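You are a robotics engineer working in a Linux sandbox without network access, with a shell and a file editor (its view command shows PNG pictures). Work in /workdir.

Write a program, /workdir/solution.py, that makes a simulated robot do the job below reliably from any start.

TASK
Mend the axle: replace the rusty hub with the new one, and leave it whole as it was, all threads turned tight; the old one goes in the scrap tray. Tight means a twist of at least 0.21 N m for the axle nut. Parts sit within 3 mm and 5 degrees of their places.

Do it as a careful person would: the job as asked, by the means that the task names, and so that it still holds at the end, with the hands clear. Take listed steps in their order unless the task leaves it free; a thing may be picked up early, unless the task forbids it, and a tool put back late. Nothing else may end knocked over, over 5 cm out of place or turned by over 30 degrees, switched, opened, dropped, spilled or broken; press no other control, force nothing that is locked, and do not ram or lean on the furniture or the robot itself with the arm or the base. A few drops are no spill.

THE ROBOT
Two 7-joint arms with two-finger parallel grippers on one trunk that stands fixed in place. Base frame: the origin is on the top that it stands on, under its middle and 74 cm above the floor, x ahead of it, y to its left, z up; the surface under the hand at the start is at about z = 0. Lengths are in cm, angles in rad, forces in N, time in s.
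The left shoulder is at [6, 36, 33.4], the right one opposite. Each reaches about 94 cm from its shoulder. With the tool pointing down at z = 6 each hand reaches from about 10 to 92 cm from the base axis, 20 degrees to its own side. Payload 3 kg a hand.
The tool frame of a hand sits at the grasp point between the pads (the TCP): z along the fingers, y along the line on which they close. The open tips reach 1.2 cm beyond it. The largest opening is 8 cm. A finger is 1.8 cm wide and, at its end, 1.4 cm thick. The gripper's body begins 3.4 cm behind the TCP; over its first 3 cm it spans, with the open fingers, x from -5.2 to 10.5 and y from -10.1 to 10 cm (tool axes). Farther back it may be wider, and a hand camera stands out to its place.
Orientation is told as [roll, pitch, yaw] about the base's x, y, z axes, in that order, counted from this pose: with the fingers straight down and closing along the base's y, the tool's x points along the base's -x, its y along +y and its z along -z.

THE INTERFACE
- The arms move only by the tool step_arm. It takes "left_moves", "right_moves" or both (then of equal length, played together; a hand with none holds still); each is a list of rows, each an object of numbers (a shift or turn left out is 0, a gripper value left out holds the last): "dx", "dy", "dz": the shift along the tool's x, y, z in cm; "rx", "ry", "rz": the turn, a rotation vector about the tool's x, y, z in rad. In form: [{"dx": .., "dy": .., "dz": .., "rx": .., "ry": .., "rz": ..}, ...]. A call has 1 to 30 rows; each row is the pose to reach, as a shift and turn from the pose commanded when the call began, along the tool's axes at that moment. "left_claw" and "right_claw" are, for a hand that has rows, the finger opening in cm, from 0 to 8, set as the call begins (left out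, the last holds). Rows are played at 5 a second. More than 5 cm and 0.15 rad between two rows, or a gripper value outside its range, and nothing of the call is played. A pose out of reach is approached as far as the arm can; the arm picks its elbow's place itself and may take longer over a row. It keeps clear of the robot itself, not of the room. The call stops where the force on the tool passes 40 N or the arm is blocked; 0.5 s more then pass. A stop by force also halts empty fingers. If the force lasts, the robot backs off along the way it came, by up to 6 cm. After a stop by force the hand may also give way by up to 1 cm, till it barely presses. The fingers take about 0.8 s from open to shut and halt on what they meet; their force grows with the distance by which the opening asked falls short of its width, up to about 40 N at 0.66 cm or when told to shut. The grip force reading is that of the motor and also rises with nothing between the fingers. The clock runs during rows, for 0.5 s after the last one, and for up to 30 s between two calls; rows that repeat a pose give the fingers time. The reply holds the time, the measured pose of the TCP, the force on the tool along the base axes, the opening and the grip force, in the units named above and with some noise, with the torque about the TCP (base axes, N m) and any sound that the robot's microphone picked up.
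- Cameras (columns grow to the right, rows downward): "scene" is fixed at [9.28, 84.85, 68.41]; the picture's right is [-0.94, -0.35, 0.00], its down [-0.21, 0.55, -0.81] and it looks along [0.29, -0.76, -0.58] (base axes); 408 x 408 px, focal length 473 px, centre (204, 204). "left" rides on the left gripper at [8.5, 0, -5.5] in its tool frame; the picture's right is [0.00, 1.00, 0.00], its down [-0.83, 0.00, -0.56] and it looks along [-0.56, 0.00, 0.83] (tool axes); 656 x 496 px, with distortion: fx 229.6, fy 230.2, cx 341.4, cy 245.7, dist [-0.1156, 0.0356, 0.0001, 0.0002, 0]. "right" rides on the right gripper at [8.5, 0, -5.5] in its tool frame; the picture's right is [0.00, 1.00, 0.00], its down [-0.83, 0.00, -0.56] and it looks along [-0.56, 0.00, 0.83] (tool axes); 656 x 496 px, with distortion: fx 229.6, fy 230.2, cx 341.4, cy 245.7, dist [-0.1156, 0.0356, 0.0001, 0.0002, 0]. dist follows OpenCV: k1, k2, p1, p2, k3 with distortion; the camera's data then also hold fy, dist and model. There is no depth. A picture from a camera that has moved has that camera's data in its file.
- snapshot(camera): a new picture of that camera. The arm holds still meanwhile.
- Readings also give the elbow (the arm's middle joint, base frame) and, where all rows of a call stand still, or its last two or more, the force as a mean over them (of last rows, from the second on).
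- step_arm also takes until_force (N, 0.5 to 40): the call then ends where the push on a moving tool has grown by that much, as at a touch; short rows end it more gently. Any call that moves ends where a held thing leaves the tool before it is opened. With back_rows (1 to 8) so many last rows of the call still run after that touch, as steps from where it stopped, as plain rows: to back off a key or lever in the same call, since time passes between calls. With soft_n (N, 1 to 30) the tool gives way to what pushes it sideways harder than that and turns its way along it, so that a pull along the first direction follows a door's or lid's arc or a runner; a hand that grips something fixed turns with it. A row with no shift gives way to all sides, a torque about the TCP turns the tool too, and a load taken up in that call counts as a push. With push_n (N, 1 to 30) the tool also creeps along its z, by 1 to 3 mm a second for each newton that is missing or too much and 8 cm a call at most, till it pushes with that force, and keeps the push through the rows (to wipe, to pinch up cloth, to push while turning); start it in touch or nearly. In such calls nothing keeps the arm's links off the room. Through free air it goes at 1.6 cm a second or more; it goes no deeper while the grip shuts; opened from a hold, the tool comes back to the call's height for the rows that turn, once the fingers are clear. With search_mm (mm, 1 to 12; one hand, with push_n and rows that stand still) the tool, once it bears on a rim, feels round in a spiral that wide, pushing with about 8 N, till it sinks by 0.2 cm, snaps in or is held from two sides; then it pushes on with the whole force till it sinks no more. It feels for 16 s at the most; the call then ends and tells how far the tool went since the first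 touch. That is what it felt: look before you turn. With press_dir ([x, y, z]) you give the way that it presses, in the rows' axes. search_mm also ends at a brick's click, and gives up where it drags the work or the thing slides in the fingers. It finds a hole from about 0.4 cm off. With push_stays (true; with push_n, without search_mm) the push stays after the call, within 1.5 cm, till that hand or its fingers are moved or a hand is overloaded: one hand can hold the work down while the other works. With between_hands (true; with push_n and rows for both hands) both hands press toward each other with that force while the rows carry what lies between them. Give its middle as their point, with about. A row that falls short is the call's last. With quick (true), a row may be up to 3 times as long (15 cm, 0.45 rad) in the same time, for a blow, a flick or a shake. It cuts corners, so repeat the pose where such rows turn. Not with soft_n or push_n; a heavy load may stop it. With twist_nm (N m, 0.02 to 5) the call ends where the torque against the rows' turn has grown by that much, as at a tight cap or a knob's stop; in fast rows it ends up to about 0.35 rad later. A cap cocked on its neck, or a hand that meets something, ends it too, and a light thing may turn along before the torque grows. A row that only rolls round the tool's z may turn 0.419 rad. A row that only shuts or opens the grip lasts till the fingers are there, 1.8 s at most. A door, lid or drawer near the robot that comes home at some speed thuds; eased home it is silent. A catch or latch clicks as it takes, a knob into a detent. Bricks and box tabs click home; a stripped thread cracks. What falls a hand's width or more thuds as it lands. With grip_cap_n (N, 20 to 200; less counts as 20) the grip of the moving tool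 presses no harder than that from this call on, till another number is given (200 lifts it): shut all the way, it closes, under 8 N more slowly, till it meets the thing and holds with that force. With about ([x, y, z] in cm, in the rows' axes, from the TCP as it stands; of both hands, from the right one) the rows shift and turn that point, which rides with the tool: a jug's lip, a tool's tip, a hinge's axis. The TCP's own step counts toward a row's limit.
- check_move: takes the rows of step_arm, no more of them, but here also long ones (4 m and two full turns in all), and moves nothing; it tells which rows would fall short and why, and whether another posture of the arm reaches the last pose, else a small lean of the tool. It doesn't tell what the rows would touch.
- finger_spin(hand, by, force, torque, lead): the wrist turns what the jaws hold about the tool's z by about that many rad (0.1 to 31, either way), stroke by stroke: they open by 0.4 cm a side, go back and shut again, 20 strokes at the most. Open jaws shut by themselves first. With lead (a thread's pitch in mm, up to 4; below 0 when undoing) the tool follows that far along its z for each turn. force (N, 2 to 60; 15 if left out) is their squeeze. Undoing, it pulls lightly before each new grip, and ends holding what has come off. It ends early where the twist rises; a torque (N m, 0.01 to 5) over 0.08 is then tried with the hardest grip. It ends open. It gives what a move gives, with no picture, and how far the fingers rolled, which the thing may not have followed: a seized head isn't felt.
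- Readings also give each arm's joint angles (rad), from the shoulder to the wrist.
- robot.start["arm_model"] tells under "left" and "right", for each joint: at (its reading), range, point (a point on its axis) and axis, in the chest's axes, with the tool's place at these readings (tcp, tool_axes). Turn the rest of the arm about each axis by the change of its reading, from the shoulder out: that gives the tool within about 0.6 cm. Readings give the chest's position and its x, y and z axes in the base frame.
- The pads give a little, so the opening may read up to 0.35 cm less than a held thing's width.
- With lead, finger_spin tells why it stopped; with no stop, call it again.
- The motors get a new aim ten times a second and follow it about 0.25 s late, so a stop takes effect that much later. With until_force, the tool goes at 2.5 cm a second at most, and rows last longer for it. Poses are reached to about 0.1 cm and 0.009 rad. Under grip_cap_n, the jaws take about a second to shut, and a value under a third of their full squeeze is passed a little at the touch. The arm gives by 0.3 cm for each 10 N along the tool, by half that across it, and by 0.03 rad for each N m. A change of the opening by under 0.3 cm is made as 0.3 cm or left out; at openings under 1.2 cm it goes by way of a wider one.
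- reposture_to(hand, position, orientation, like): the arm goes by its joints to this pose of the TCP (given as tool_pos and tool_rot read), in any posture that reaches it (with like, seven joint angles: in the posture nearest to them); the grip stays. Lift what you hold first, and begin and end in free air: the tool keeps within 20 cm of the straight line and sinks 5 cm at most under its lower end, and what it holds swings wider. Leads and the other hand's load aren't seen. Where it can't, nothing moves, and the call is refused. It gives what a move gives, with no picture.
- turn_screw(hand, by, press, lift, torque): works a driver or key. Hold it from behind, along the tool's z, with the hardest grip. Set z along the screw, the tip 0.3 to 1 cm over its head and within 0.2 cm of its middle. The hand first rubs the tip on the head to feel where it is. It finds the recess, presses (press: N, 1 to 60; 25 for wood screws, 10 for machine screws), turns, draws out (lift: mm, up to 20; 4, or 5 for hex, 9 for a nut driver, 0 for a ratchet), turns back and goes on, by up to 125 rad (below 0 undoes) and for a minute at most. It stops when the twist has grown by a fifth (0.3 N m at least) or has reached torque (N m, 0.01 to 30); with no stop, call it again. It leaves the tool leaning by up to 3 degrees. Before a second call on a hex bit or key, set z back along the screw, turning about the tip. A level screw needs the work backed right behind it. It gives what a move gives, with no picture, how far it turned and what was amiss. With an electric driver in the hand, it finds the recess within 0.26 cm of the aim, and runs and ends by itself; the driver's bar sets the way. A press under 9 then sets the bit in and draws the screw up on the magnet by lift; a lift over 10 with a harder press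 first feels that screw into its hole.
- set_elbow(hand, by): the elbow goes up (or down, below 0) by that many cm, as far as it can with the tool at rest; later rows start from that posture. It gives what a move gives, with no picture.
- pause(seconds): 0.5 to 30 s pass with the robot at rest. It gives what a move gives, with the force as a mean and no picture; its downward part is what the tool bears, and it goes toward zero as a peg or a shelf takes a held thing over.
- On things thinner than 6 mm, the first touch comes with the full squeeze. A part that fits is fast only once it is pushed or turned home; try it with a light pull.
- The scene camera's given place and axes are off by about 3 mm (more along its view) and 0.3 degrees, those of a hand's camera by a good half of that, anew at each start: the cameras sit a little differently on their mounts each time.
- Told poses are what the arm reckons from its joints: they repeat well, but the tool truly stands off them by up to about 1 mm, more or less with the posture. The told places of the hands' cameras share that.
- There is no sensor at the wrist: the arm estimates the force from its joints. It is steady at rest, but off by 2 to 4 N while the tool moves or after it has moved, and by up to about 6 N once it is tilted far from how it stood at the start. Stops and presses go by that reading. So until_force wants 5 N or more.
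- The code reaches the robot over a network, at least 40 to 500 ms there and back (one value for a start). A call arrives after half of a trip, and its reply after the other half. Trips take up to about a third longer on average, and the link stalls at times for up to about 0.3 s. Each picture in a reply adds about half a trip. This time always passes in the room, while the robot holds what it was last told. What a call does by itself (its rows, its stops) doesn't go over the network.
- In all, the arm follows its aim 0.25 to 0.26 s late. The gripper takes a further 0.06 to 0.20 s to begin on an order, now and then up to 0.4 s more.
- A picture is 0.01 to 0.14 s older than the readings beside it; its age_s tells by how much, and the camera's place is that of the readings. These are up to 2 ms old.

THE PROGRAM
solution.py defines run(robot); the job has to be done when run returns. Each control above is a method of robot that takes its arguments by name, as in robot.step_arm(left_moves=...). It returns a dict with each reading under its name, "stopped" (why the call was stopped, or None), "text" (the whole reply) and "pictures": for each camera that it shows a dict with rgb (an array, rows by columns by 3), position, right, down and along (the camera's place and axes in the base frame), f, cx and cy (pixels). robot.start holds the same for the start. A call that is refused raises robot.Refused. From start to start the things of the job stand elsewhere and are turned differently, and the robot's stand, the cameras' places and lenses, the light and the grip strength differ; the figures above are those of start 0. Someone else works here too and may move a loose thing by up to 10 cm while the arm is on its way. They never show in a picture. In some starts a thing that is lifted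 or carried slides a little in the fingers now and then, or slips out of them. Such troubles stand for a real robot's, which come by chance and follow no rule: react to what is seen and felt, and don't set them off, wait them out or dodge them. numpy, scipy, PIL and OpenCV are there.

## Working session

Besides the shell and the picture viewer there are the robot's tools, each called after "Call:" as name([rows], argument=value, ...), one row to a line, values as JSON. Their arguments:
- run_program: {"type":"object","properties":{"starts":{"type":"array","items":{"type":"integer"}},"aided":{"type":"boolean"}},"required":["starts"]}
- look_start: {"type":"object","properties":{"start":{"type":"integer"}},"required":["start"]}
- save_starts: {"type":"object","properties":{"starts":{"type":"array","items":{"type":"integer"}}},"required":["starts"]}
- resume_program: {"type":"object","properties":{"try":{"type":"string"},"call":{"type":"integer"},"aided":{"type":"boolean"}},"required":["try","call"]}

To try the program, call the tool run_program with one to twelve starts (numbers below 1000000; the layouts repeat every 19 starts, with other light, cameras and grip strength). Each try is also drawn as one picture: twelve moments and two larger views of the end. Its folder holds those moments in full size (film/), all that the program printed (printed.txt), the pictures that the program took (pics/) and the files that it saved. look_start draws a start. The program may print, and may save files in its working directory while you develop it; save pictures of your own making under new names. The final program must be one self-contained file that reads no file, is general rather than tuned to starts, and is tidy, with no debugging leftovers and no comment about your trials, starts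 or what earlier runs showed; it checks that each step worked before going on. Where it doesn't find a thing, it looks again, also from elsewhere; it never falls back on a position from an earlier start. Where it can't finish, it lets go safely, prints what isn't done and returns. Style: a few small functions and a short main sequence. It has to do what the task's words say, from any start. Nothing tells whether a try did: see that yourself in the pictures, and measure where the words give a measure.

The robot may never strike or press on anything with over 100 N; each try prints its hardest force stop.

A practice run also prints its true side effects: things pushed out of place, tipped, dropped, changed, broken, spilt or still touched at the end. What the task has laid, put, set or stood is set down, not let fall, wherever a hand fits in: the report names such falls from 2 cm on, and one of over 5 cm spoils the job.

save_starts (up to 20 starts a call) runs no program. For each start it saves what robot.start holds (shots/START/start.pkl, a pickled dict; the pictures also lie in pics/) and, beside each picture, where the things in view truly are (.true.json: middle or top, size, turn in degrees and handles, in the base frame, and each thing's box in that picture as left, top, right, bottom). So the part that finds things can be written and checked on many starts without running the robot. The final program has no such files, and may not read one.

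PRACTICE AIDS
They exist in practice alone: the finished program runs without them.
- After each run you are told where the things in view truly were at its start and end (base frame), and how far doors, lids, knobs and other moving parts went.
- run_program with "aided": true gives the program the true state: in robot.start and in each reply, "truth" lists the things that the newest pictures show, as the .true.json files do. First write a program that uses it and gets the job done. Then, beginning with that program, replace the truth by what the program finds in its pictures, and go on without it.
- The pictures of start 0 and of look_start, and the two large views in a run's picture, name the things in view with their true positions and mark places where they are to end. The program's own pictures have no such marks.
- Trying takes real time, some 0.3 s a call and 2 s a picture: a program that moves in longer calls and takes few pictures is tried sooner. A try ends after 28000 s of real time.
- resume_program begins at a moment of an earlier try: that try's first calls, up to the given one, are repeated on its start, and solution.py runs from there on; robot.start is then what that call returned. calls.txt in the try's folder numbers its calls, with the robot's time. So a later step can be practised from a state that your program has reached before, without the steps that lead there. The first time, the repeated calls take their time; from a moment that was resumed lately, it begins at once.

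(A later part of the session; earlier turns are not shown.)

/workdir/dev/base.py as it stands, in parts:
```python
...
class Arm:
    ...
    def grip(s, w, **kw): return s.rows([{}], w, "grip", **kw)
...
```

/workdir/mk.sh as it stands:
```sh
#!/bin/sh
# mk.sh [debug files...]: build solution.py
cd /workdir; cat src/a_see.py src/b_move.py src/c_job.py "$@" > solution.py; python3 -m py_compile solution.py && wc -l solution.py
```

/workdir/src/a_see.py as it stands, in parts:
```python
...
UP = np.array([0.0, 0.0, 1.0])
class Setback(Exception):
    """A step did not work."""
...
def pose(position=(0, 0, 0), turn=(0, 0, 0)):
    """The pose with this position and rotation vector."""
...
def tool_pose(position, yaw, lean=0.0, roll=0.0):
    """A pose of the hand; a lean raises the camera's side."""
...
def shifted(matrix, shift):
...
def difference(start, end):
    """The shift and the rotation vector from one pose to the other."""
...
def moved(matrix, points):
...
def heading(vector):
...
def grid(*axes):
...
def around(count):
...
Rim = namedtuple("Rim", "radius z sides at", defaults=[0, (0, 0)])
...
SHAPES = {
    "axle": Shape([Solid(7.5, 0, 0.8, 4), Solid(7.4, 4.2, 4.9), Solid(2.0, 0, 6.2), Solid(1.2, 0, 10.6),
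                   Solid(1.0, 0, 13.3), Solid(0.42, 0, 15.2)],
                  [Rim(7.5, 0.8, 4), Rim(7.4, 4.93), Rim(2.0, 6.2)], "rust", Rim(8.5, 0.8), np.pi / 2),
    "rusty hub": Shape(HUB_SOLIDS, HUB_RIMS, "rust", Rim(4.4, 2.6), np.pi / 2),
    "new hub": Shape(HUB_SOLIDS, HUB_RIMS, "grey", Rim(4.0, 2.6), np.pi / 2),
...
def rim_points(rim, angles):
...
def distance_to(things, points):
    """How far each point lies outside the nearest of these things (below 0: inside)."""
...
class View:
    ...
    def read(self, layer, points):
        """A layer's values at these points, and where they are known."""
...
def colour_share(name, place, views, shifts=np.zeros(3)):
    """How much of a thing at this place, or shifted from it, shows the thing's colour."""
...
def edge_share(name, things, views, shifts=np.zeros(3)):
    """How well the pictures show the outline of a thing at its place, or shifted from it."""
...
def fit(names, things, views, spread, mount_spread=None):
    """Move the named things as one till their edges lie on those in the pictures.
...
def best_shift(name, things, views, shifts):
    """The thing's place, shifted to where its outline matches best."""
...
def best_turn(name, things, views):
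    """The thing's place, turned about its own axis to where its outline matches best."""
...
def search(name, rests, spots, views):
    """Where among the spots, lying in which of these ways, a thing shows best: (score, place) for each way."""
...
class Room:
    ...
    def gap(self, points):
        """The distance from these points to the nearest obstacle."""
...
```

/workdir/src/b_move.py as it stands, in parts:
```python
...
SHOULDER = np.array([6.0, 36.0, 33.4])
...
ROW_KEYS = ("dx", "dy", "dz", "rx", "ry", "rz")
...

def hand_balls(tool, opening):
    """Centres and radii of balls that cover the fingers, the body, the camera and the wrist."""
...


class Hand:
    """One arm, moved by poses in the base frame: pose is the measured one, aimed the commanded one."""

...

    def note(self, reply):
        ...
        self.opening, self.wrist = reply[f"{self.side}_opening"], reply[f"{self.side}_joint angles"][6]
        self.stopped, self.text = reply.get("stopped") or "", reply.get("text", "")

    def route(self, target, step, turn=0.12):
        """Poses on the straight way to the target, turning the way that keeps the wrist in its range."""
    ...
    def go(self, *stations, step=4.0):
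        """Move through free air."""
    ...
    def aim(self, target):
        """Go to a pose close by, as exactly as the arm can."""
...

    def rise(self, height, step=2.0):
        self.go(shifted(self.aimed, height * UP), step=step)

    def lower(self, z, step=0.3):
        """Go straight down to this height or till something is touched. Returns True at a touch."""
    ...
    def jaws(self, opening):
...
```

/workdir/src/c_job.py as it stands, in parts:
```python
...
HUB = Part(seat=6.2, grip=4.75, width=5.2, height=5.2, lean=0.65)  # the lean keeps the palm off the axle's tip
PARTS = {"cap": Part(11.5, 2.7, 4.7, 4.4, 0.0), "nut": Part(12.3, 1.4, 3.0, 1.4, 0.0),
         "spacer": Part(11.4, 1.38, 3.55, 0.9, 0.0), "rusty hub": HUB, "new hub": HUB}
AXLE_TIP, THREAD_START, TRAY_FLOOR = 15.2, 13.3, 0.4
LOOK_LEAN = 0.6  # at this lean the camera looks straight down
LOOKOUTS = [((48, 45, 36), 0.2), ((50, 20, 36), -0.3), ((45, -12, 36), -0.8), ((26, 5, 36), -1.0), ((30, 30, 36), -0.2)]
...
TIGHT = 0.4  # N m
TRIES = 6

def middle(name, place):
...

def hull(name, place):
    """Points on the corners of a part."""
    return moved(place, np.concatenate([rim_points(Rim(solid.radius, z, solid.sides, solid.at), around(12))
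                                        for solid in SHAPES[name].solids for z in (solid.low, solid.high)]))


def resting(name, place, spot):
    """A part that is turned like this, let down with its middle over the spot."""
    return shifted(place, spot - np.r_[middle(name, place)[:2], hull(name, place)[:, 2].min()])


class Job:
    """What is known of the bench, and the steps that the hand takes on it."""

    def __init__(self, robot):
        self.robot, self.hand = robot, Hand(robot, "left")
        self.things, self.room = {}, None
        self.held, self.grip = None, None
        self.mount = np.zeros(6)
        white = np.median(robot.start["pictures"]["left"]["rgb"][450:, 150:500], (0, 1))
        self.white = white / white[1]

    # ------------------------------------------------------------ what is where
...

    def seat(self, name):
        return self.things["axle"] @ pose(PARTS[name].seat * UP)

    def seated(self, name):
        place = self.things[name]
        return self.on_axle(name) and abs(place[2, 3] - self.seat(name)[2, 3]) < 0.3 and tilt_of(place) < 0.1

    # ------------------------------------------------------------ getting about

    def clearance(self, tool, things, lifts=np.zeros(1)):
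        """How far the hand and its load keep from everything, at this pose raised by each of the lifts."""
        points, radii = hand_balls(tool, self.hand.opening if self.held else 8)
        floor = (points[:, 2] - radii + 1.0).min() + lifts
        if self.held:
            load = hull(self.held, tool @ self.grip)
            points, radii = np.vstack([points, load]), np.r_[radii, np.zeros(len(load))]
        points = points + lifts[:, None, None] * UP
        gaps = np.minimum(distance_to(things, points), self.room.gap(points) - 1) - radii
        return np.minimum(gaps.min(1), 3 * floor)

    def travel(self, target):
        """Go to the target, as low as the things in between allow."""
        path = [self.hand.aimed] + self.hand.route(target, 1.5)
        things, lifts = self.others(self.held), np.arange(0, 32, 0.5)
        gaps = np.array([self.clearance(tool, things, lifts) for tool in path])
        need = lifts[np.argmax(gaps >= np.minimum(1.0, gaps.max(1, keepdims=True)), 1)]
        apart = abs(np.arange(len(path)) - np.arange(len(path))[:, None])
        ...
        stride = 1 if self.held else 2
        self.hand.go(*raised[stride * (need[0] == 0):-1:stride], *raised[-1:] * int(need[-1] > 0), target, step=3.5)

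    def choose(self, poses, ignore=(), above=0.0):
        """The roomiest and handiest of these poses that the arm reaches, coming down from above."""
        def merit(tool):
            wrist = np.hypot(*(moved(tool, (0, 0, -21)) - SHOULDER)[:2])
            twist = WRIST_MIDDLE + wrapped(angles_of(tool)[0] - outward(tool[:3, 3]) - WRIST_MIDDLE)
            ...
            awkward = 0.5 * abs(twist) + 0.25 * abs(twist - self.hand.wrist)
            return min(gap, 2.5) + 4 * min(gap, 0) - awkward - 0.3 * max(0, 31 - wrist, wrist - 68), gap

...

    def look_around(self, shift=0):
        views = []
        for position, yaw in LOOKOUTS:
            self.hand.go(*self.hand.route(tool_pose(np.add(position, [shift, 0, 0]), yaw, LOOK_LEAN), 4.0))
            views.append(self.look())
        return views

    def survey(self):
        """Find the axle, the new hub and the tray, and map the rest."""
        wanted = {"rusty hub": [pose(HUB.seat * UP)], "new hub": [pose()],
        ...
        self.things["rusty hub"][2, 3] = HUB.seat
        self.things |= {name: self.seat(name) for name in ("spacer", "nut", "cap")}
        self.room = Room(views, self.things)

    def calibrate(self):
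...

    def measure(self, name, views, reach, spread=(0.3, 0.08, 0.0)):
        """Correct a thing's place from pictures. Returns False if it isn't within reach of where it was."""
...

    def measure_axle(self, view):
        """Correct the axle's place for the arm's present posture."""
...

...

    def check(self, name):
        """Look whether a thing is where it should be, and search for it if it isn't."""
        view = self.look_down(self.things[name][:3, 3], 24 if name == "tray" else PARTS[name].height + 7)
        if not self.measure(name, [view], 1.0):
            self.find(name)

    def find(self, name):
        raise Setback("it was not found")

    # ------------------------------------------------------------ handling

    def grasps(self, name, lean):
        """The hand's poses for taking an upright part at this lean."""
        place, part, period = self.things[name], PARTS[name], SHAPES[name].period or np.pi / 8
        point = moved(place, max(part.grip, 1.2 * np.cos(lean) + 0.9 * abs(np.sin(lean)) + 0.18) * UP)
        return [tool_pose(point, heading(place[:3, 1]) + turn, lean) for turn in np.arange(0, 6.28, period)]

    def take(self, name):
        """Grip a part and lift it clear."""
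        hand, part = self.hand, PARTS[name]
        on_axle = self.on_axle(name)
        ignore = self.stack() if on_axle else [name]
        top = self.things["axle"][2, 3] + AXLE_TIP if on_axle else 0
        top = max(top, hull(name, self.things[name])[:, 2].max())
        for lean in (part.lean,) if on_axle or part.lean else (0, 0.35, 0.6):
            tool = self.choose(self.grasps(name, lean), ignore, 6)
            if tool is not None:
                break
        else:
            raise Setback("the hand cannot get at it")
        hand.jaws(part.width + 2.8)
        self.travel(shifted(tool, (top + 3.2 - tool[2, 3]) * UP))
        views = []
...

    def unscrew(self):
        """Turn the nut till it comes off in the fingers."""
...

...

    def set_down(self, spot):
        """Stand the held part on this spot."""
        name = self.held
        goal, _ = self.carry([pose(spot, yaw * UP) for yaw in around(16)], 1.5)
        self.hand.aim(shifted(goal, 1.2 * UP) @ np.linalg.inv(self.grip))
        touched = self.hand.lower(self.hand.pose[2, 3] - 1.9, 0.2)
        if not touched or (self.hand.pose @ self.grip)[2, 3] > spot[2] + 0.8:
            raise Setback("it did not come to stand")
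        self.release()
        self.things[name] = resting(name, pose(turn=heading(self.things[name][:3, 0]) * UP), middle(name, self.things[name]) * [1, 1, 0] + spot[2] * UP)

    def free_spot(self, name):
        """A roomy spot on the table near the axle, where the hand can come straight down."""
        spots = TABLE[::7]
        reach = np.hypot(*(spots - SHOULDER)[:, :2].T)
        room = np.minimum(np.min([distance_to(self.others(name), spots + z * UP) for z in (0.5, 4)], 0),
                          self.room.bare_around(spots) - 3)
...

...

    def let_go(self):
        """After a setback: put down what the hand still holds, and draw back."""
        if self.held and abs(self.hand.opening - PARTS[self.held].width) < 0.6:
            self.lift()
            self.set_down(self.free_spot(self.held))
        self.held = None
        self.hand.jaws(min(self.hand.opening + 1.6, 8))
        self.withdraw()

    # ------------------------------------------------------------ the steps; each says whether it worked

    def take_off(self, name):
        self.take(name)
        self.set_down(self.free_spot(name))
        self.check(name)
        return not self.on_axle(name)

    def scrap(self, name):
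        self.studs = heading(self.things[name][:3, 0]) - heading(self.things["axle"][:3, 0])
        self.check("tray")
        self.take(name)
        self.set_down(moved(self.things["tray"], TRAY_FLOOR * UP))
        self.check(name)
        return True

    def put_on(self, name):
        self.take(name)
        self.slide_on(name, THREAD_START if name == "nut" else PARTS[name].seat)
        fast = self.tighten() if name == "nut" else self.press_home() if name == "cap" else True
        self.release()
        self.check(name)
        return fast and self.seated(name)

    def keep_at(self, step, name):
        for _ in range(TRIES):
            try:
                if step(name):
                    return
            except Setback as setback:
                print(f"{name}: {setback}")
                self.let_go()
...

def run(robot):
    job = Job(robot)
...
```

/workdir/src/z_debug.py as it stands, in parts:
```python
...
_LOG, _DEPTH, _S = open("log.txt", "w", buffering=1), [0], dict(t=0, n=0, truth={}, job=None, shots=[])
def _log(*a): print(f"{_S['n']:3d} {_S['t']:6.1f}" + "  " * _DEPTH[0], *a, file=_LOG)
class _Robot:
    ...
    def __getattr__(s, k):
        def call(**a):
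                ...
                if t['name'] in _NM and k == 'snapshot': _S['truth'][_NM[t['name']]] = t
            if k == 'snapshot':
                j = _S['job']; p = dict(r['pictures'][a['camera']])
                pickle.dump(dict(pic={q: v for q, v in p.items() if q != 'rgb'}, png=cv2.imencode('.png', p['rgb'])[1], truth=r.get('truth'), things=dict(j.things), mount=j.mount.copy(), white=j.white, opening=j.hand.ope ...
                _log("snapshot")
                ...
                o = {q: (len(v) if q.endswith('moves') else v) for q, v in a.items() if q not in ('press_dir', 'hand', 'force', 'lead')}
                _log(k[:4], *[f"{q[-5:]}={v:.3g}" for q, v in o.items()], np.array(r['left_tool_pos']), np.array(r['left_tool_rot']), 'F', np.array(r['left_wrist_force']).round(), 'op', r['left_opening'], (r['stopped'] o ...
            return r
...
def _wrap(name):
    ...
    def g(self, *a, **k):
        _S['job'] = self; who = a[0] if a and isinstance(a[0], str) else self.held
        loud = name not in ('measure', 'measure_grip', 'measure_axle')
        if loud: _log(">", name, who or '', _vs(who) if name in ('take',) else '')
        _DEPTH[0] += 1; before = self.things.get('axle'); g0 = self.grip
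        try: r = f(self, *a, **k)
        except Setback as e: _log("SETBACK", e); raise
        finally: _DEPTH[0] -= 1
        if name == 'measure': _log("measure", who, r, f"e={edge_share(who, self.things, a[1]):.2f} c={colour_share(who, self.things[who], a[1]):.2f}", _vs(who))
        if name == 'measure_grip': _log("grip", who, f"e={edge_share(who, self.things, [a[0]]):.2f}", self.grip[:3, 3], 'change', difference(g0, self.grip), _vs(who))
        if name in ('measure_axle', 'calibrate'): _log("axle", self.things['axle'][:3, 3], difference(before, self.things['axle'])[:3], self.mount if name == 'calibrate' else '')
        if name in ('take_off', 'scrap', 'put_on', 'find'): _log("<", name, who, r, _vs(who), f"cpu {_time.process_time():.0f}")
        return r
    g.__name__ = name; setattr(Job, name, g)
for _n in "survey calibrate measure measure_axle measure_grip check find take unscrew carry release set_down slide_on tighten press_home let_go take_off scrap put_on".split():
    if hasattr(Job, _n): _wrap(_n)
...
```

```bash
cd /workdir && cp -r src src_v1 && python3 - <<'E'
import re
p='src/b_move.py'; s=open(p).read()
old=s[s.index('def hand_balls'):s.index('class Hand')]
new='''def wrist_of(tool):
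    """Where the forearm ends."""
    behind = moved(tool, (0, 0, -21))
    inward = np.cross(tool[:3, 2], np.cross(SHOULDER - behind, tool[:3, 2]))
    return behind + 8.8 * inward / np.linalg.norm(inward)


def hand_balls(tool, opening):
    """Centres and radii of balls that cover the fingers, the body, the camera and the wrist."""
    half = opening / 2
    balls = np.array([(0, half + 0.7, 0.3, 0.9), (0, half + 1.0, -1.3, 1.2), (0, half + 1.8, -3, 1.4),
                      (0, 0, -6.2, 2.8), (0, 3.6, -6.2, 2.8), (0, 7.3, -6.2, 2.8), (0, 6.5, -8.5, 3.4),
                      (-3, 0, -5.6, 2.3), (-3, 3.5, -5.6, 2.3), (-3, 7, -5.6, 2.3), (4.5, 0, -6, 2.6),
                      (8.3, 1.5, -5.7, 2.4), (0, 0, -13, 5.5), (0, 0, -19, 6), (0, 0, -25, 6)])
    balls = np.unique(np.vstack([balls, balls * [1, -1, 1, 1]]), axis=0)
    return np.vstack([moved(tool, balls[:, :3]), wrist_of(tool)]), np.r_[balls[:, 3], 6]


'''
s=s.replace(old,new)
s=s.replace('''        self.stopped, self.text = reply.get''','''        self.elbow = np.array(reply[f"{self.side}_elbow"])
        self.stopped, self.text = reply.get''')
s=s.replace('''    def rise(self, height''','''    def raise_elbow(self):
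        """Bring the elbow back up if it has swung out to a side."""
        sideways = np.cross(UP, wrist_of(self.pose) - SHOULDER)
        if abs((self.elbow - SHOULDER) @ sideways) > 9 * np.linalg.norm(sideways):
            self.note(self.robot.set_elbow(hand=self.side, by=20))

    def rise(self, height''')
open(p,'w').write(s)

p='src/c_job.py'; s=open(p).read()
def rep(a,b,new):
    global s
    i=s.index(a); j=s.index(b,i); s=s[:i]+new+s[j:]
s=s.replace('''LOOK_LEAN = 0.6''','''LEANS = (-0.4, 0.9)  # as far as the hand can lean close to the table
LOOK_LEAN = 0.6''')
rep('def hull(','class Job','''def hull(name, place):
    """Points on the corners of a part."""
    return moved(place, np.concatenate([rim_points(Rim(solid.radius, z, solid.sides, solid.at), around(24))
                                        for solid in SHAPES[name].solids for z in (solid.low, solid.high)]))


def resting(name, place, spot):
    """A part that is turned like this, let down with its middle over the spot."""
    return shifted(place, spot - np.r_[middle(name, place)[:2], hull(name, place)[:, 2].min()])


def rests(name):
    """The ways in which a thing may lie, each with its middle over the origin."""
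    upright = [pose(turn=yaw * UP) for yaw in np.arange(0, SHAPES[name].period + 0.01, 0.13)]
    if name not in PARTS:
        return upright
    tilts = [(0.25, 8), (0.5, 12), (0.8, 12), (np.pi / 2, 24)] + [(np.pi, 1)] * (name == "cap")
    toppled = [pose(turn=yaw * UP) @ pose(turn=(0, tilt, 0)) for tilt, count in tilts for yaw in around(count)]
    return [resting(name, rest, np.zeros(3)) for rest in upright + toppled]


''')
rep('    def seat(self','    # ------------------------------------------------------------ getting','''    def seat(self, name):
        return self.things["axle"] @ pose(PARTS[name].seat * UP)

    def upright(self, name):
        return tilt_of(self.things[name]) < 0.12

    def seated(self, name):
        return np.linalg.norm(difference(self.things[name], self.seat(name))[:3]) < 0.3 and self.upright(name)

    def in_tray(self, name):
        corners = moved(np.linalg.inv(self.things["tray"]), hull(name, self.things[name]))
        return abs(corners[:, :2]).max() < 9.2 and corners[:, 2].min() < 1

    def ledges(self, name):
        """Where a thing can come to lie: on the table, on the things that stand there and along the axle."""
        things, spots = self.others(name), [TABLE]
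        for other, place in things.items():
            for solid in SHAPES[other].solids * (solid_name := 1):
                steps = np.arange(-solid.radius, solid.radius, 0.4)
                spots += [moved(place, grid(steps, steps, [solid.high]))] * int(solid.radius > 3)
        spots = np.concatenate(spots)
        steps = np.arange(-1.6, 1.7, 0.4)
        return np.vstack([spots[distance_to(things, spots + 0.6 * UP) > 0.5],
                          moved(self.things["axle"], grid(steps, steps, np.arange(HUB.seat, AXLE_TIP + 0.1, 0.3)))])

''')
s=s.replace(' * (solid_name := 1)','')
s=s.replace('''        gaps = np.minimum(distance_to(things, points), self.room.gap(points) - 1) - radii
''','''        gaps = np.minimum(distance_to(things, points), self.room.gap(points) - 1) - radii
''')
s=s.replace('''        path = [self.hand.aimed] + self.hand.route(target, 1.5)
''','''        self.hand.raise_elbow()
        path = [self.hand.aimed] + self.hand.route(target, 1.5)
''')
s=s.replace("np.minimum(1.0, gaps.max(1, keepdims=True))","np.minimum(1.2, gaps.max(1, keepdims=True))")
s=s.replace('''        self.hand.go(*raised[stride * (need[0] == 0):-1:stride], *raised[-1:] * int(need[-1] > 0), target, step=3.5)
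''','''        self.hand.go(*raised[stride * (need[0] == 0):-1:stride], *raised[-1:] * int(need[-1] > 0), target, step=3.5)
        self.hand.raise_elbow()
''').replace('''        self.hand.raise_elbow()
        path = [self''','''        path = [self''')
s=s.replace('''wrist = np.hypot(*(moved(tool, (0, 0, -21)) - SHOULDER)[:2])''','''reach = np.hypot(*(moved(tool, (0, 0, -21)) - SHOULDER)[:2])''').replace("max(0, 31 - wrist, wrist - 68)","max(0, 31 - reach, reach - 68)")
rep('    def look_around','    def survey','''    def look_around(self, shift=0):
        views = []
        for position, yaw in LOOKOUTS:
            tool = tool_pose(np.add(position, [shift, 0, 0]), yaw, LOOK_LEAN)
            self.travel(tool) if self.room else self.hand.go(*self.hand.route(tool, 4.0))
            views.append(self.look())
        return views

''')
rep('    def measure(self','    def measure_axle','''    def refine(self, name, place, views, reach):
        """Move a thing from this place to where it matches the pictures. Returns how well it does, and the place."""
        things, steps = self.things | {name: place}, np.arange(-reach, reach + 0.01, 0.125)
        shifts, spread = grid(steps, steps, [0.0]), (0.3, 0.08, 0.0)
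        if tilt_of(place) > 0.12:
            spread = (0.3, 0.3, 0.1)
        elif np.hypot(*(place - things.get("axle", 0))[:2, 3]) < 0.5:
            shifts, spread = grid([0.0], [0.0], steps), (0.1, 0.2, 0.03)
        things[name] = best_shift(name, things, views, shifts)
        things[name] = best_turn(name, things, views)
        things |= fit([name], things, views, spread)
        colour = colour_share(name, things[name], views)
        return edge_share(name, things, views) * min(colour / 0.5, 1), things[name]

    def measure(self, name, views, reach):
        """Correct a thing's place from pictures. Returns False if it isn't within reach of where it was."""
        match, place = self.refine(name, self.things[name], views, reach)
        if match > SEEN[name]:
            self.things[name] = place
        return match > SEEN[name]

''')
rep('    def check(self','    # ------------------------------------------------------------ handling','''    def check(self, name):
        """Look whether a thing is where it should be, and search for it if it isn't."""
        if not self.measure(name, [self.look()], 1.0):
            self.find(name)

    def find(self, name):
        """Search for a thing that has fallen or was moved: first near its last place, then all over the table."""
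        last = self.things[name][:3, 3] * [1, 1, 0]
        for far in (False, True):
            views = self.look_around() if far else [self.look_down(last, 26)]
            spots = self.ledges(name)
            for _ in range(3):
                guess = search(name, rests(name), spots, views)[0][1]
                if self.look_closely(name, guess, spots, views):
                    return
                spots = spots[np.hypot(*(spots - guess[:3, 3])[:, :2].T) > 3.5]
        raise Setback("it was not found")

    def look_closely(self, name, guess, spots, views):
        """See whether a thing lies near this place, and how."""
        corners = hull(name, guess)
        size = np.ptp(corners[:, 0])
        close = self.look_down(np.r_[corners[:, :2].mean(0), corners[:, 2].max()], 6 + size / 2)
        spots = spots[np.hypot(*(spots[:, :2] - corners[:, :2].mean(0)).T) < 3]
        views = [close, min(views, key=lambda view: np.linalg.norm(view.eye - guess[:3, 3]))]
        likely = search(name, rests(name), (spots[:, None] + grid([0, 0.25], [0, 0.25], [0])).reshape(-1, 3), views)
        match, place = max((self.refine(name, place, views, 0.25) for _, place in likely[:5]), key=lambda item: item[0])
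        if match > SEEN[name]:
            self.things[name] = place
        return match > SEEN[name]

''')
s=s.replace('TRIES = 6','''TRIES = 8
SEEN = {"cap": 0.45, "nut": 0.5, "spacer": 0.42, "rusty hub": 0.28, "new hub": 0.4, "tray": 0.5}  # least match''')
rep('    def grasps(','    def unscrew','''    def grasps(self, name, ease):
        """The hand's poses for taking a part: the fingers close level and across its axis.

        A part that isn't upright is taken at a lean that leaves room for turning it upright. ease changes the lean.
        """
        place, part, tilt = self.things[name], PARTS[name], tilt_of(self.things[name])
        if np.sin(tilt) < 0.12:
            turns = np.arange(0, 6.28, SHAPES[name].period or np.pi / 8)
            ways = [(heading(place[:3, 1]) + turn, np.pi * (tilt > 1)) for turn in turns]
        else:
            ways = [(heading(place[:3, 2]), tilt), (heading(-place[:3, 2]), -tilt)]
        tools = []
        for yaw, tilt_ahead in ways:
            lean = np.clip(np.clip(part.lean + tilt_ahead, *LEANS) + ease, *LEANS)
            point = moved(place, (part.grip if tilt < 0.7 else part.height / 2) * UP)
            point[2] = max(point[2], hull(name, place)[:, 2].min() + 1.2 * np.cos(lean) + 0.9 * abs(np.sin(lean)) + 0.18)
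            tools.append(tool_pose(point, yaw, lean))
        return tools

    def upright_lean(self):
        """The hand's lean at which the held part is upright."""
        return np.arctan2(self.grip[0, 2], -self.grip[2, 2])

    def reach_for(self, name):
        """Bring the open fingers around a part, correcting by sight on the way."""
        hand, on_axle = self.hand, self.on_axle(name)
        for ease in (0,) if on_axle else (0, -0.3, 0.3, -0.6, 0.6):
            tool = self.choose(self.grasps(name, ease), self.stack() if on_axle else [name], 6)
            if tool is not None:
                break
        else:
            raise Setback("the hand cannot get at it")
        top = max(hull(name, self.things[name])[:, 2].max(), AXLE_TIP * on_axle)
        hand.jaws(PARTS[name].width + 2.8)
        for height in (top + 3.2 - tool[2, 3], 0):
            if height:
                self.travel(shifted(tool, height * UP))
            elif hand.lower(tool[2, 3], 0.45) and hand.pose[2, 3] > tool[2, 3] + 0.3:
                raise Setback("the fingers met something")
            view = self.look()
            if on_axle:
                self.measure_axle(view)
            if not self.measure(name, [view], 1.5 if height and not on_axle else 0.5):
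                raise Setback("it is no longer there")
            tool = min(self.grasps(name, ease), key=lambda other: np.linalg.norm(difference(tool, other)[3:]))
            hand.aim(shifted(tool, height * UP))

    def take(self, name):
        """Grip a part and lift it clear."""
        hand = self.hand
        self.reach_for(name)
        if name == "nut" and self.on_axle(name) and self.things[name][2, 3] < THREAD_START - 0.15:
            self.unscrew()
        else:
            hand.jaws(0)
        if abs(hand.opening - PARTS[name].width) > 0.6:
            raise Setback("the fingers did not get hold of it")
        self.held, self.grip = name, np.linalg.inv(hand.pose) @ self.things[name]
        if self.on_axle(name):
            hand.rise(1.0, step=0.15)
        self.lift()

''')
rep('    def set_down','    def free_spot','''    def set_down(self, spot):
        """Put the held part down on this spot, as upright as the hand can turn it."""
        name, lean = self.held, np.clip(self.upright_lean(), *LEANS)
        goals = [resting(name, tool_pose(spot, yaw, lean) @ self.grip, spot) for yaw in around(16)]
        goal, _ = self.carry(goals, 1.5)
        self.hand.aim(shifted(goal, 1.2 * UP) @ np.linalg.inv(self.grip))
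        touched = self.hand.lower(self.hand.pose[2, 3] - 2.2, 0.2)
        if not touched or hull(name, self.hand.pose @ self.grip)[:, 2].min() > spot[2] + 0.8:
            raise Setback("it did not come to stand")
        self.release()
        self.things[name] = resting(name, goal, np.r_[middle(name, self.things[name])[:2], spot[2]])
        if tilt_of(goal) < 0.6:
            self.things[name] = resting(name, pose(turn=heading(goal[:3, 0]) * UP), np.r_[middle(name, self.things[name])[:2], spot[2]])
        self.check(name)

''')
rep('    def let_go','def run(','''    def let_go(self):
        """After a setback: put down what the hand still holds, and draw back."""
        if self.held and self.hand.opening > PARTS[self.held].width - 0.6 and "left the tool" not in self.hand.stopped:
            self.lift()
            self.set_down(self.free_spot(self.held))
            return
        if self.held:
            self.things[self.held], self.held = self.hand.pose @ self.grip, None
        self.hand.jaws(self.hand.opening + 1.6)
        self.withdraw()

    # ------------------------------------------------------------ the steps; each says whether it worked

    def take_off(self, name):
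        if self.on_axle(name) or self.things[name][2, 3] > 3 or not self.upright(name):
            self.take(name)
            self.set_down(self.free_spot(name))
        return not self.on_axle(name) and self.upright(name)

    def scrap(self, name):
        self.check("tray")
        if not self.in_tray(name):
            self.take(name)
            self.set_down(moved(self.things["tray"], TRAY_FLOOR * UP))
        return self.in_tray(name)

    def put_on(self, name):
        if name in ("new hub", "spacer") and self.seated(name):
            return True
        self.take(name)
        if abs(self.upright_lean() - PARTS[name].lean) > 0.15:
            self.set_down(self.free_spot(name))
            return False
        self.slide_on(name, THREAD_START if name == "nut" else PARTS[name].seat)
        fast = self.tighten() if name == "nut" else self.press_home() if name == "cap" else True
        self.release()
        self.check(name)
        return fast and self.seated(name)

    def keep_at(self, step, name):
        """Do a step; after a setback let go, look where the part is and do it again."""
        setback = None
        for _ in range(TRIES):
            try:
                if setback:
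                    self.let_go()
                    self.check(name)
                    setback = None
                if step(name):
                    return
            except Setback as error:
                setback = error
                print(f"{name}: {setback}")
        raise Setback("it did not work in several tries")


''')
s=s.replace('''        self.things |= {name: self.seat(name) for name in ("spacer", "nut", "cap")}
''','''        self.things |= {name: self.seat(name) for name in ("spacer", "nut", "cap")}
        self.studs = heading(self.things["rusty hub"][:3, 0]) - heading(self.things["axle"][:3, 0])
''')
s=s.replace('''        self.held, self.grip = None, None
''','''        self.held, self.grip, self.studs = None, None, 0.0
''')
open(p,'w').write(s)
E
grep -n "def survey" -A22 src/c_job.py | head -5; ./mk.sh src/z_debug.py
```

```text
161:    def survey(self):
162-        """Find the axle, the new hub and the tray, and map the rest."""
163-        wanted = {"rusty hub": [pose(HUB.seat * UP)], "new hub": [pose()],
164-                  "tray": [pose(turn=yaw * UP) for yaw in np.arange(0, np.pi / 2, 0.1)]}
165-        views = []
1006 solution.py
```

```bash
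cd /workdir && python3 - <<'E'
p='src/z_debug.py'; s=open(p).read()
s=s.replace("'op', r['left_opening'], ","'op', r['left_opening'], *(['q', np.array(r['left_joint angles']).round(1)] if k != 'step_arm' or len(a.get('left_moves', [])) > 12 else []), ")
s=s.replace("loud = name not in ('measure', 'measure_grip', 'measure_axle')","loud = name not in ('measure', 'measure_grip', 'measure_axle', 'refine', 'travel', 'lift')")
s=s.replace("_DEPTH[0] += 1; before","_DEPTH[0] += 1; _STACK.append(name); before").replace("finally: _DEPTH[0] -= 1","finally: _DEPTH[0] -= 1; _STACK.pop()")
s=s.replace("def _log(*a)","_STACK = []\ndef _log(*a)")
s=s.replace('''        if name == 'measure': _log("measure", who, r, f"e={edge_share(who, self.things, a[1]):.2f} c={colour_share(who, self.things[who], a[1]):.2f}", _vs(who))
''','''        if name == 'refine': _S['match'] = r[0]
        if name == 'refine' and 'measure' not in _STACK: _log("refine", f"{r[0]:.2f}", r[1][:3, 3], f"tilt {np.degrees(tilt_of(a[1])):.0f}->{np.degrees(tilt_of(r[1])):.0f}")
        if name == 'measure': _log("measure", who, r, f"m={_S['match']:.2f}", _vs(who))
''')
s=s.replace("'put_on', 'find')","'put_on', 'find', 'look_closely')")
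s=s.replace("check find take","refine travel lift look_closely check find take")
s=s.replace("held=j.held, grip=j.grip)","held=j.held, grip=j.grip, stack=list(_STACK), who=_S.get('who'))")
s=s.replace("        loud = ","        if who and name in ('find', 'take', 'check'): _S['who'] = who\n        loud = ")
s=s.replace("if k == 'snapshot':\n                j","if k == 'snapshot':\n                j")
open(p,'w').write(s)
open('src/y_drops.py','w').write('''

# ======== practice drops (not part of the final program)
_DROP_P = 0.3
def _HOOK(robot, name, args):
    j = _S['job']
    if 'rng' not in _S: _S['rng'] = np.random.default_rng(int(robot.start['pictures']['left']['rgb'].sum()) % 100000)
    rng = _S['rng']
    if name == 'step_arm' and j and j.held and _STACK[-1] in ('travel', 'lift') and _S.get('drops', 0) < 7 and rng.random() < _DROP_P * (0.4 if _STACK[-1] == 'lift' else 1) * (1.6 if j.held == 'cap' else 1):
        _S['drops'] = _S.get('drops', 0) + 1
        rows = args['left_moves']; k = int(rng.integers(1, max(2, len(rows) - 1)))
        P = [pose([r[q] for q in ROW_KEYS[:3]], [r[q] for q in ROW_KEYS[3:]]) for r in rows]
        r = robot.step_arm(left_moves=rows[:k])
        rest = [dict(zip(ROW_KEYS, map(float, difference(np.eye(4), np.linalg.inv(P[k - 1]) @ p)))) for p in P[k:k + 2]] or [{}]
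        _log("PRACTICE DROP", j.held, "at", np.array(r['left_tool_pos']))
        robot.step_arm(left_moves=rest, left_claw=min(8, r['left_opening'] + 0.9))
        r = dict(robot.step_arm(left_moves=[{}], left_claw=0)); r['stopped'] = 'practice: it left the tool'
        return r
    return getattr(robot, name)(**args)
''')
E
./mk.sh src/z_debug.py src/y_drops.py
```

```text
1029 solution.py
```

Call:
run_program(starts=[0,9,3,15], aided=true)

```text
start 0: the program ran to its end; ended at 175 s after 83 calls; force stops 0; side effects: none; picture: runs/021_start0/film.png
truly, at the start (base frame, cm): new hub middle [38.3, 37.5, 2.6], turned 101.0 degrees; dust cap middle [35.0, 14.0, 13.7], turned -90.0 degrees; rusty hub middle [35.0, 14.0, 8.8], turned -90.0 degrees; scrap tray top [26.4, -10.0, 0.4], turned -105.0 degrees; wheel hub leaflet middle [62.7, 27.0, 13.3], turned -88.0 degrees
truly, at the end (base frame, cm): new hub middle [38.3, 37.5, 2.6], turned 101.0 degrees; thrust spacer middle [35.0, 14.0, 11.9], turned -90.0 degrees; axle nut middle [35.0, 14.0, 13.0], turned -90.0 degrees; dust cap middle [58.8, -51.1, 2.4], turned -92.0 degrees; rusty hub middle [35.0, 14.0, 8.8], turned -90.0 degrees; scrap tray top [26.4, -10.0, 0.4], turned -105.0 degrees; wheel hub leaflet middle [62.7, 27.0, 13.3], turned -88.0 degrees
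cap: it slipped out of the fingers
cap: the hand cannot get at it
cap: the hand cannot get at it
cap: the hand cannot get at it
cap: the hand cannot get at it
cap: the hand cannot get at it
cap: the hand cannot get at it
cap: the hand cannot get at it
Stopped: it did not work in several tries. Not done: take_off cap, take_off nut, take_off spacer, scrap rusty hub, put_on new hub, put_on spacer, put_on nut, put_on cap

start 9: the program ran to its end; ended at 696 s after 134 calls; force stops 3, the hardest at 65 N; side effects: none; picture: runs/021_start9/film.png
truly, at the start (base frame, cm): new hub middle [33.5, 40.9, 2.6], turned 100.0 degrees; dust cap middle [30.0, 19.0, 13.7], turned -90.0 degrees; rusty hub middle [30.0, 19.0, 8.8], turned -90.0 degrees; scrap tray top [19.9, -10.1, 0.4], turned -121.0 degrees; wheel hub leaflet middle [56.3, 30.8, 13.3], turned -89.0 degrees; rust loosener can middle [63.0, -24.0, 11.0], turned -110.0 degrees
truly, at the end (base frame, cm): new hub middle [33.5, 40.9, 2.6], turned 100.0 degrees; thrust spacer middle [30.0, 19.0, 11.9], turned -90.0 degrees; axle nut middle [30.0, 19.0, 13.9], turned -162.0 degrees; dust cap middle [34.8, 4.3, 2.2], turned -79.0 degrees; rusty hub middle [30.0, 19.0, 8.8], turned -90.0 degrees; scrap tray top [19.9, -10.1, 0.4], turned -121.0 degrees; wheel hub leaflet middle [56.3, 30.8, 13.3], turned -89.0 degrees; scrap tray middle [19.9, -10.1, 1.8], turned -121.0 degrees
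cap: it slipped out of the fingers
nut: it does not come off
nut: it does not come off
nut: the arm was stopped (stopped in row 2 (left hand): the force on the tool passed its limit at 62 N (the readings are from after the stop); the commanded pose is now the measured one)
nut: it slipped out of the fingers
nut: the arm was stopped (stopped in row 2 (left hand): the force on the tool passed its limit at 65 N (the readings are from after the stop); the commanded pose is now the measured one)
nut: it slipped out of the fingers
nut: the arm was stopped (stopped in row 2 (left hand): the force on the tool passed its limit at 60 N (the readings are from after the stop); the commanded pose is now the measured one)
nut: it slipped out of the fingers
Stopped: it did not work in several tries. Not done: take_off nut, take_off spacer, scrap rusty hub, put_on new hub, put_on spacer, put_on nut, put_on cap

start 3: the program ran to its end; ended at 133 s after 94 calls; force stops 0; side effects: none; picture: runs/021_start3/film.png
truly, at the start (base frame, cm): new hub middle [24.3, 32.6, 2.6], turned -122.0 degrees; dust cap middle [30.0, 9.0, 13.7], turned -90.0 degrees; rusty hub middle [30.0, 9.0, 8.8], turned -90.0 degrees; scrap tray top [41.4, -12.5, 0.4], turned -96.0 degrees; wheel hub leaflet middle [52.3, 32.8, 13.3], turned -85.0 degrees; scrap tray middle [41.4, -12.5, 1.8], turned -96.0 degrees; rust loosener can middle [63.0, -34.0, 11.0], turned -110.0 degrees
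truly, at the end (base frame, cm): new hub middle [24.3, 32.6, 2.6], turned -122.0 degrees; thrust spacer middle [30.0, 9.0, 11.9], turned -90.0 degrees; axle nut middle [30.0, 9.0, 13.0], turned -90.0 degrees; dust cap middle [17.1, -19.2, 2.4], turned -13.0 degrees; rusty hub middle [30.0, 9.0, 8.8], turned -90.0 degrees; scrap tray top [41.4, -12.5, 0.4], turned -96.0 degrees; scrap tray middle [41.4, -12.5, 1.8], turned -96.0 degrees; wheel hub leaflet middle [52.3, 32.8, 13.3], turned -85.0 degrees
cap: it slipped out of the fingers
cap: the fingers met something
cap: it is no longer there
cap: it is no longer there
cap: there is no place to look from
cap: there is no place to look from
cap: it is no longer there
cap: there is no place to look from
Stopped: it did not work in several tries. Not done: take_off cap, take_off nut, take_off spacer, scrap rusty hub, put_on new hub, put_on spacer, put_on nut, put_on cap

start 15: the program ran to its end; ended at 141 s after 74 calls; force stops 0; side effects: none; picture: runs/021_start15/film.png
truly, at the start (base frame, cm): new hub middle [29.9, 24.9, 2.6], turned 113.0 degrees; dust cap middle [35.0, 4.0, 13.7], turned -90.0 degrees; rusty hub middle [35.0, 4.0, 8.8], turned -90.0 degrees; scrap tray top [41.9, -22.8, 0.4], turned -127.0 degrees; rust loosener can middle [68.0, -39.0, 11.0], turned -110.0 degrees; wheel hub leaflet middle [54.7, 22.3, 13.3], turned -93.0 degrees; brake cleaner can middle [69.0, -48.0, 9.8], turned -78.0 degrees; oil bottle middle [68.0, -69.0, 11.2], turned -82.0 degrees
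truly, at the end (base frame, cm): new hub middle [29.9, 24.9, 2.6], turned 113.0 degrees; thrust spacer middle [35.0, 4.0, 11.9], turned -90.0 degrees; axle nut middle [35.0, 4.0, 13.0], turned -90.0 degrees; dust cap middle [25.1, 6.6, 2.4], turned -88.0 degrees; rusty hub middle [35.0, 4.0, 8.8], turned -90.0 degrees; scrap tray top [41.9, -22.8, 0.4], turned -127.0 degrees; wheel hub leaflet middle [54.7, 22.3, 13.3], turned -93.0 degrees; scrap tray middle [41.9, -22.8, 1.8], turned -127.0 degrees
cap: it slipped out of the fingers
cap: the fingers met something
cap: the hand cannot get at it
cap: the hand cannot get at it
cap: the hand cannot get at it
cap: the hand cannot get at it
cap: the hand cannot get at it
cap: the hand cannot get at it
Stopped: it did not work in several tries. Not done: take_off cap, take_off nut, take_off spacer, scrap rusty hub, put_on new hub, put_on spacer, put_on nut, put_on cap
```

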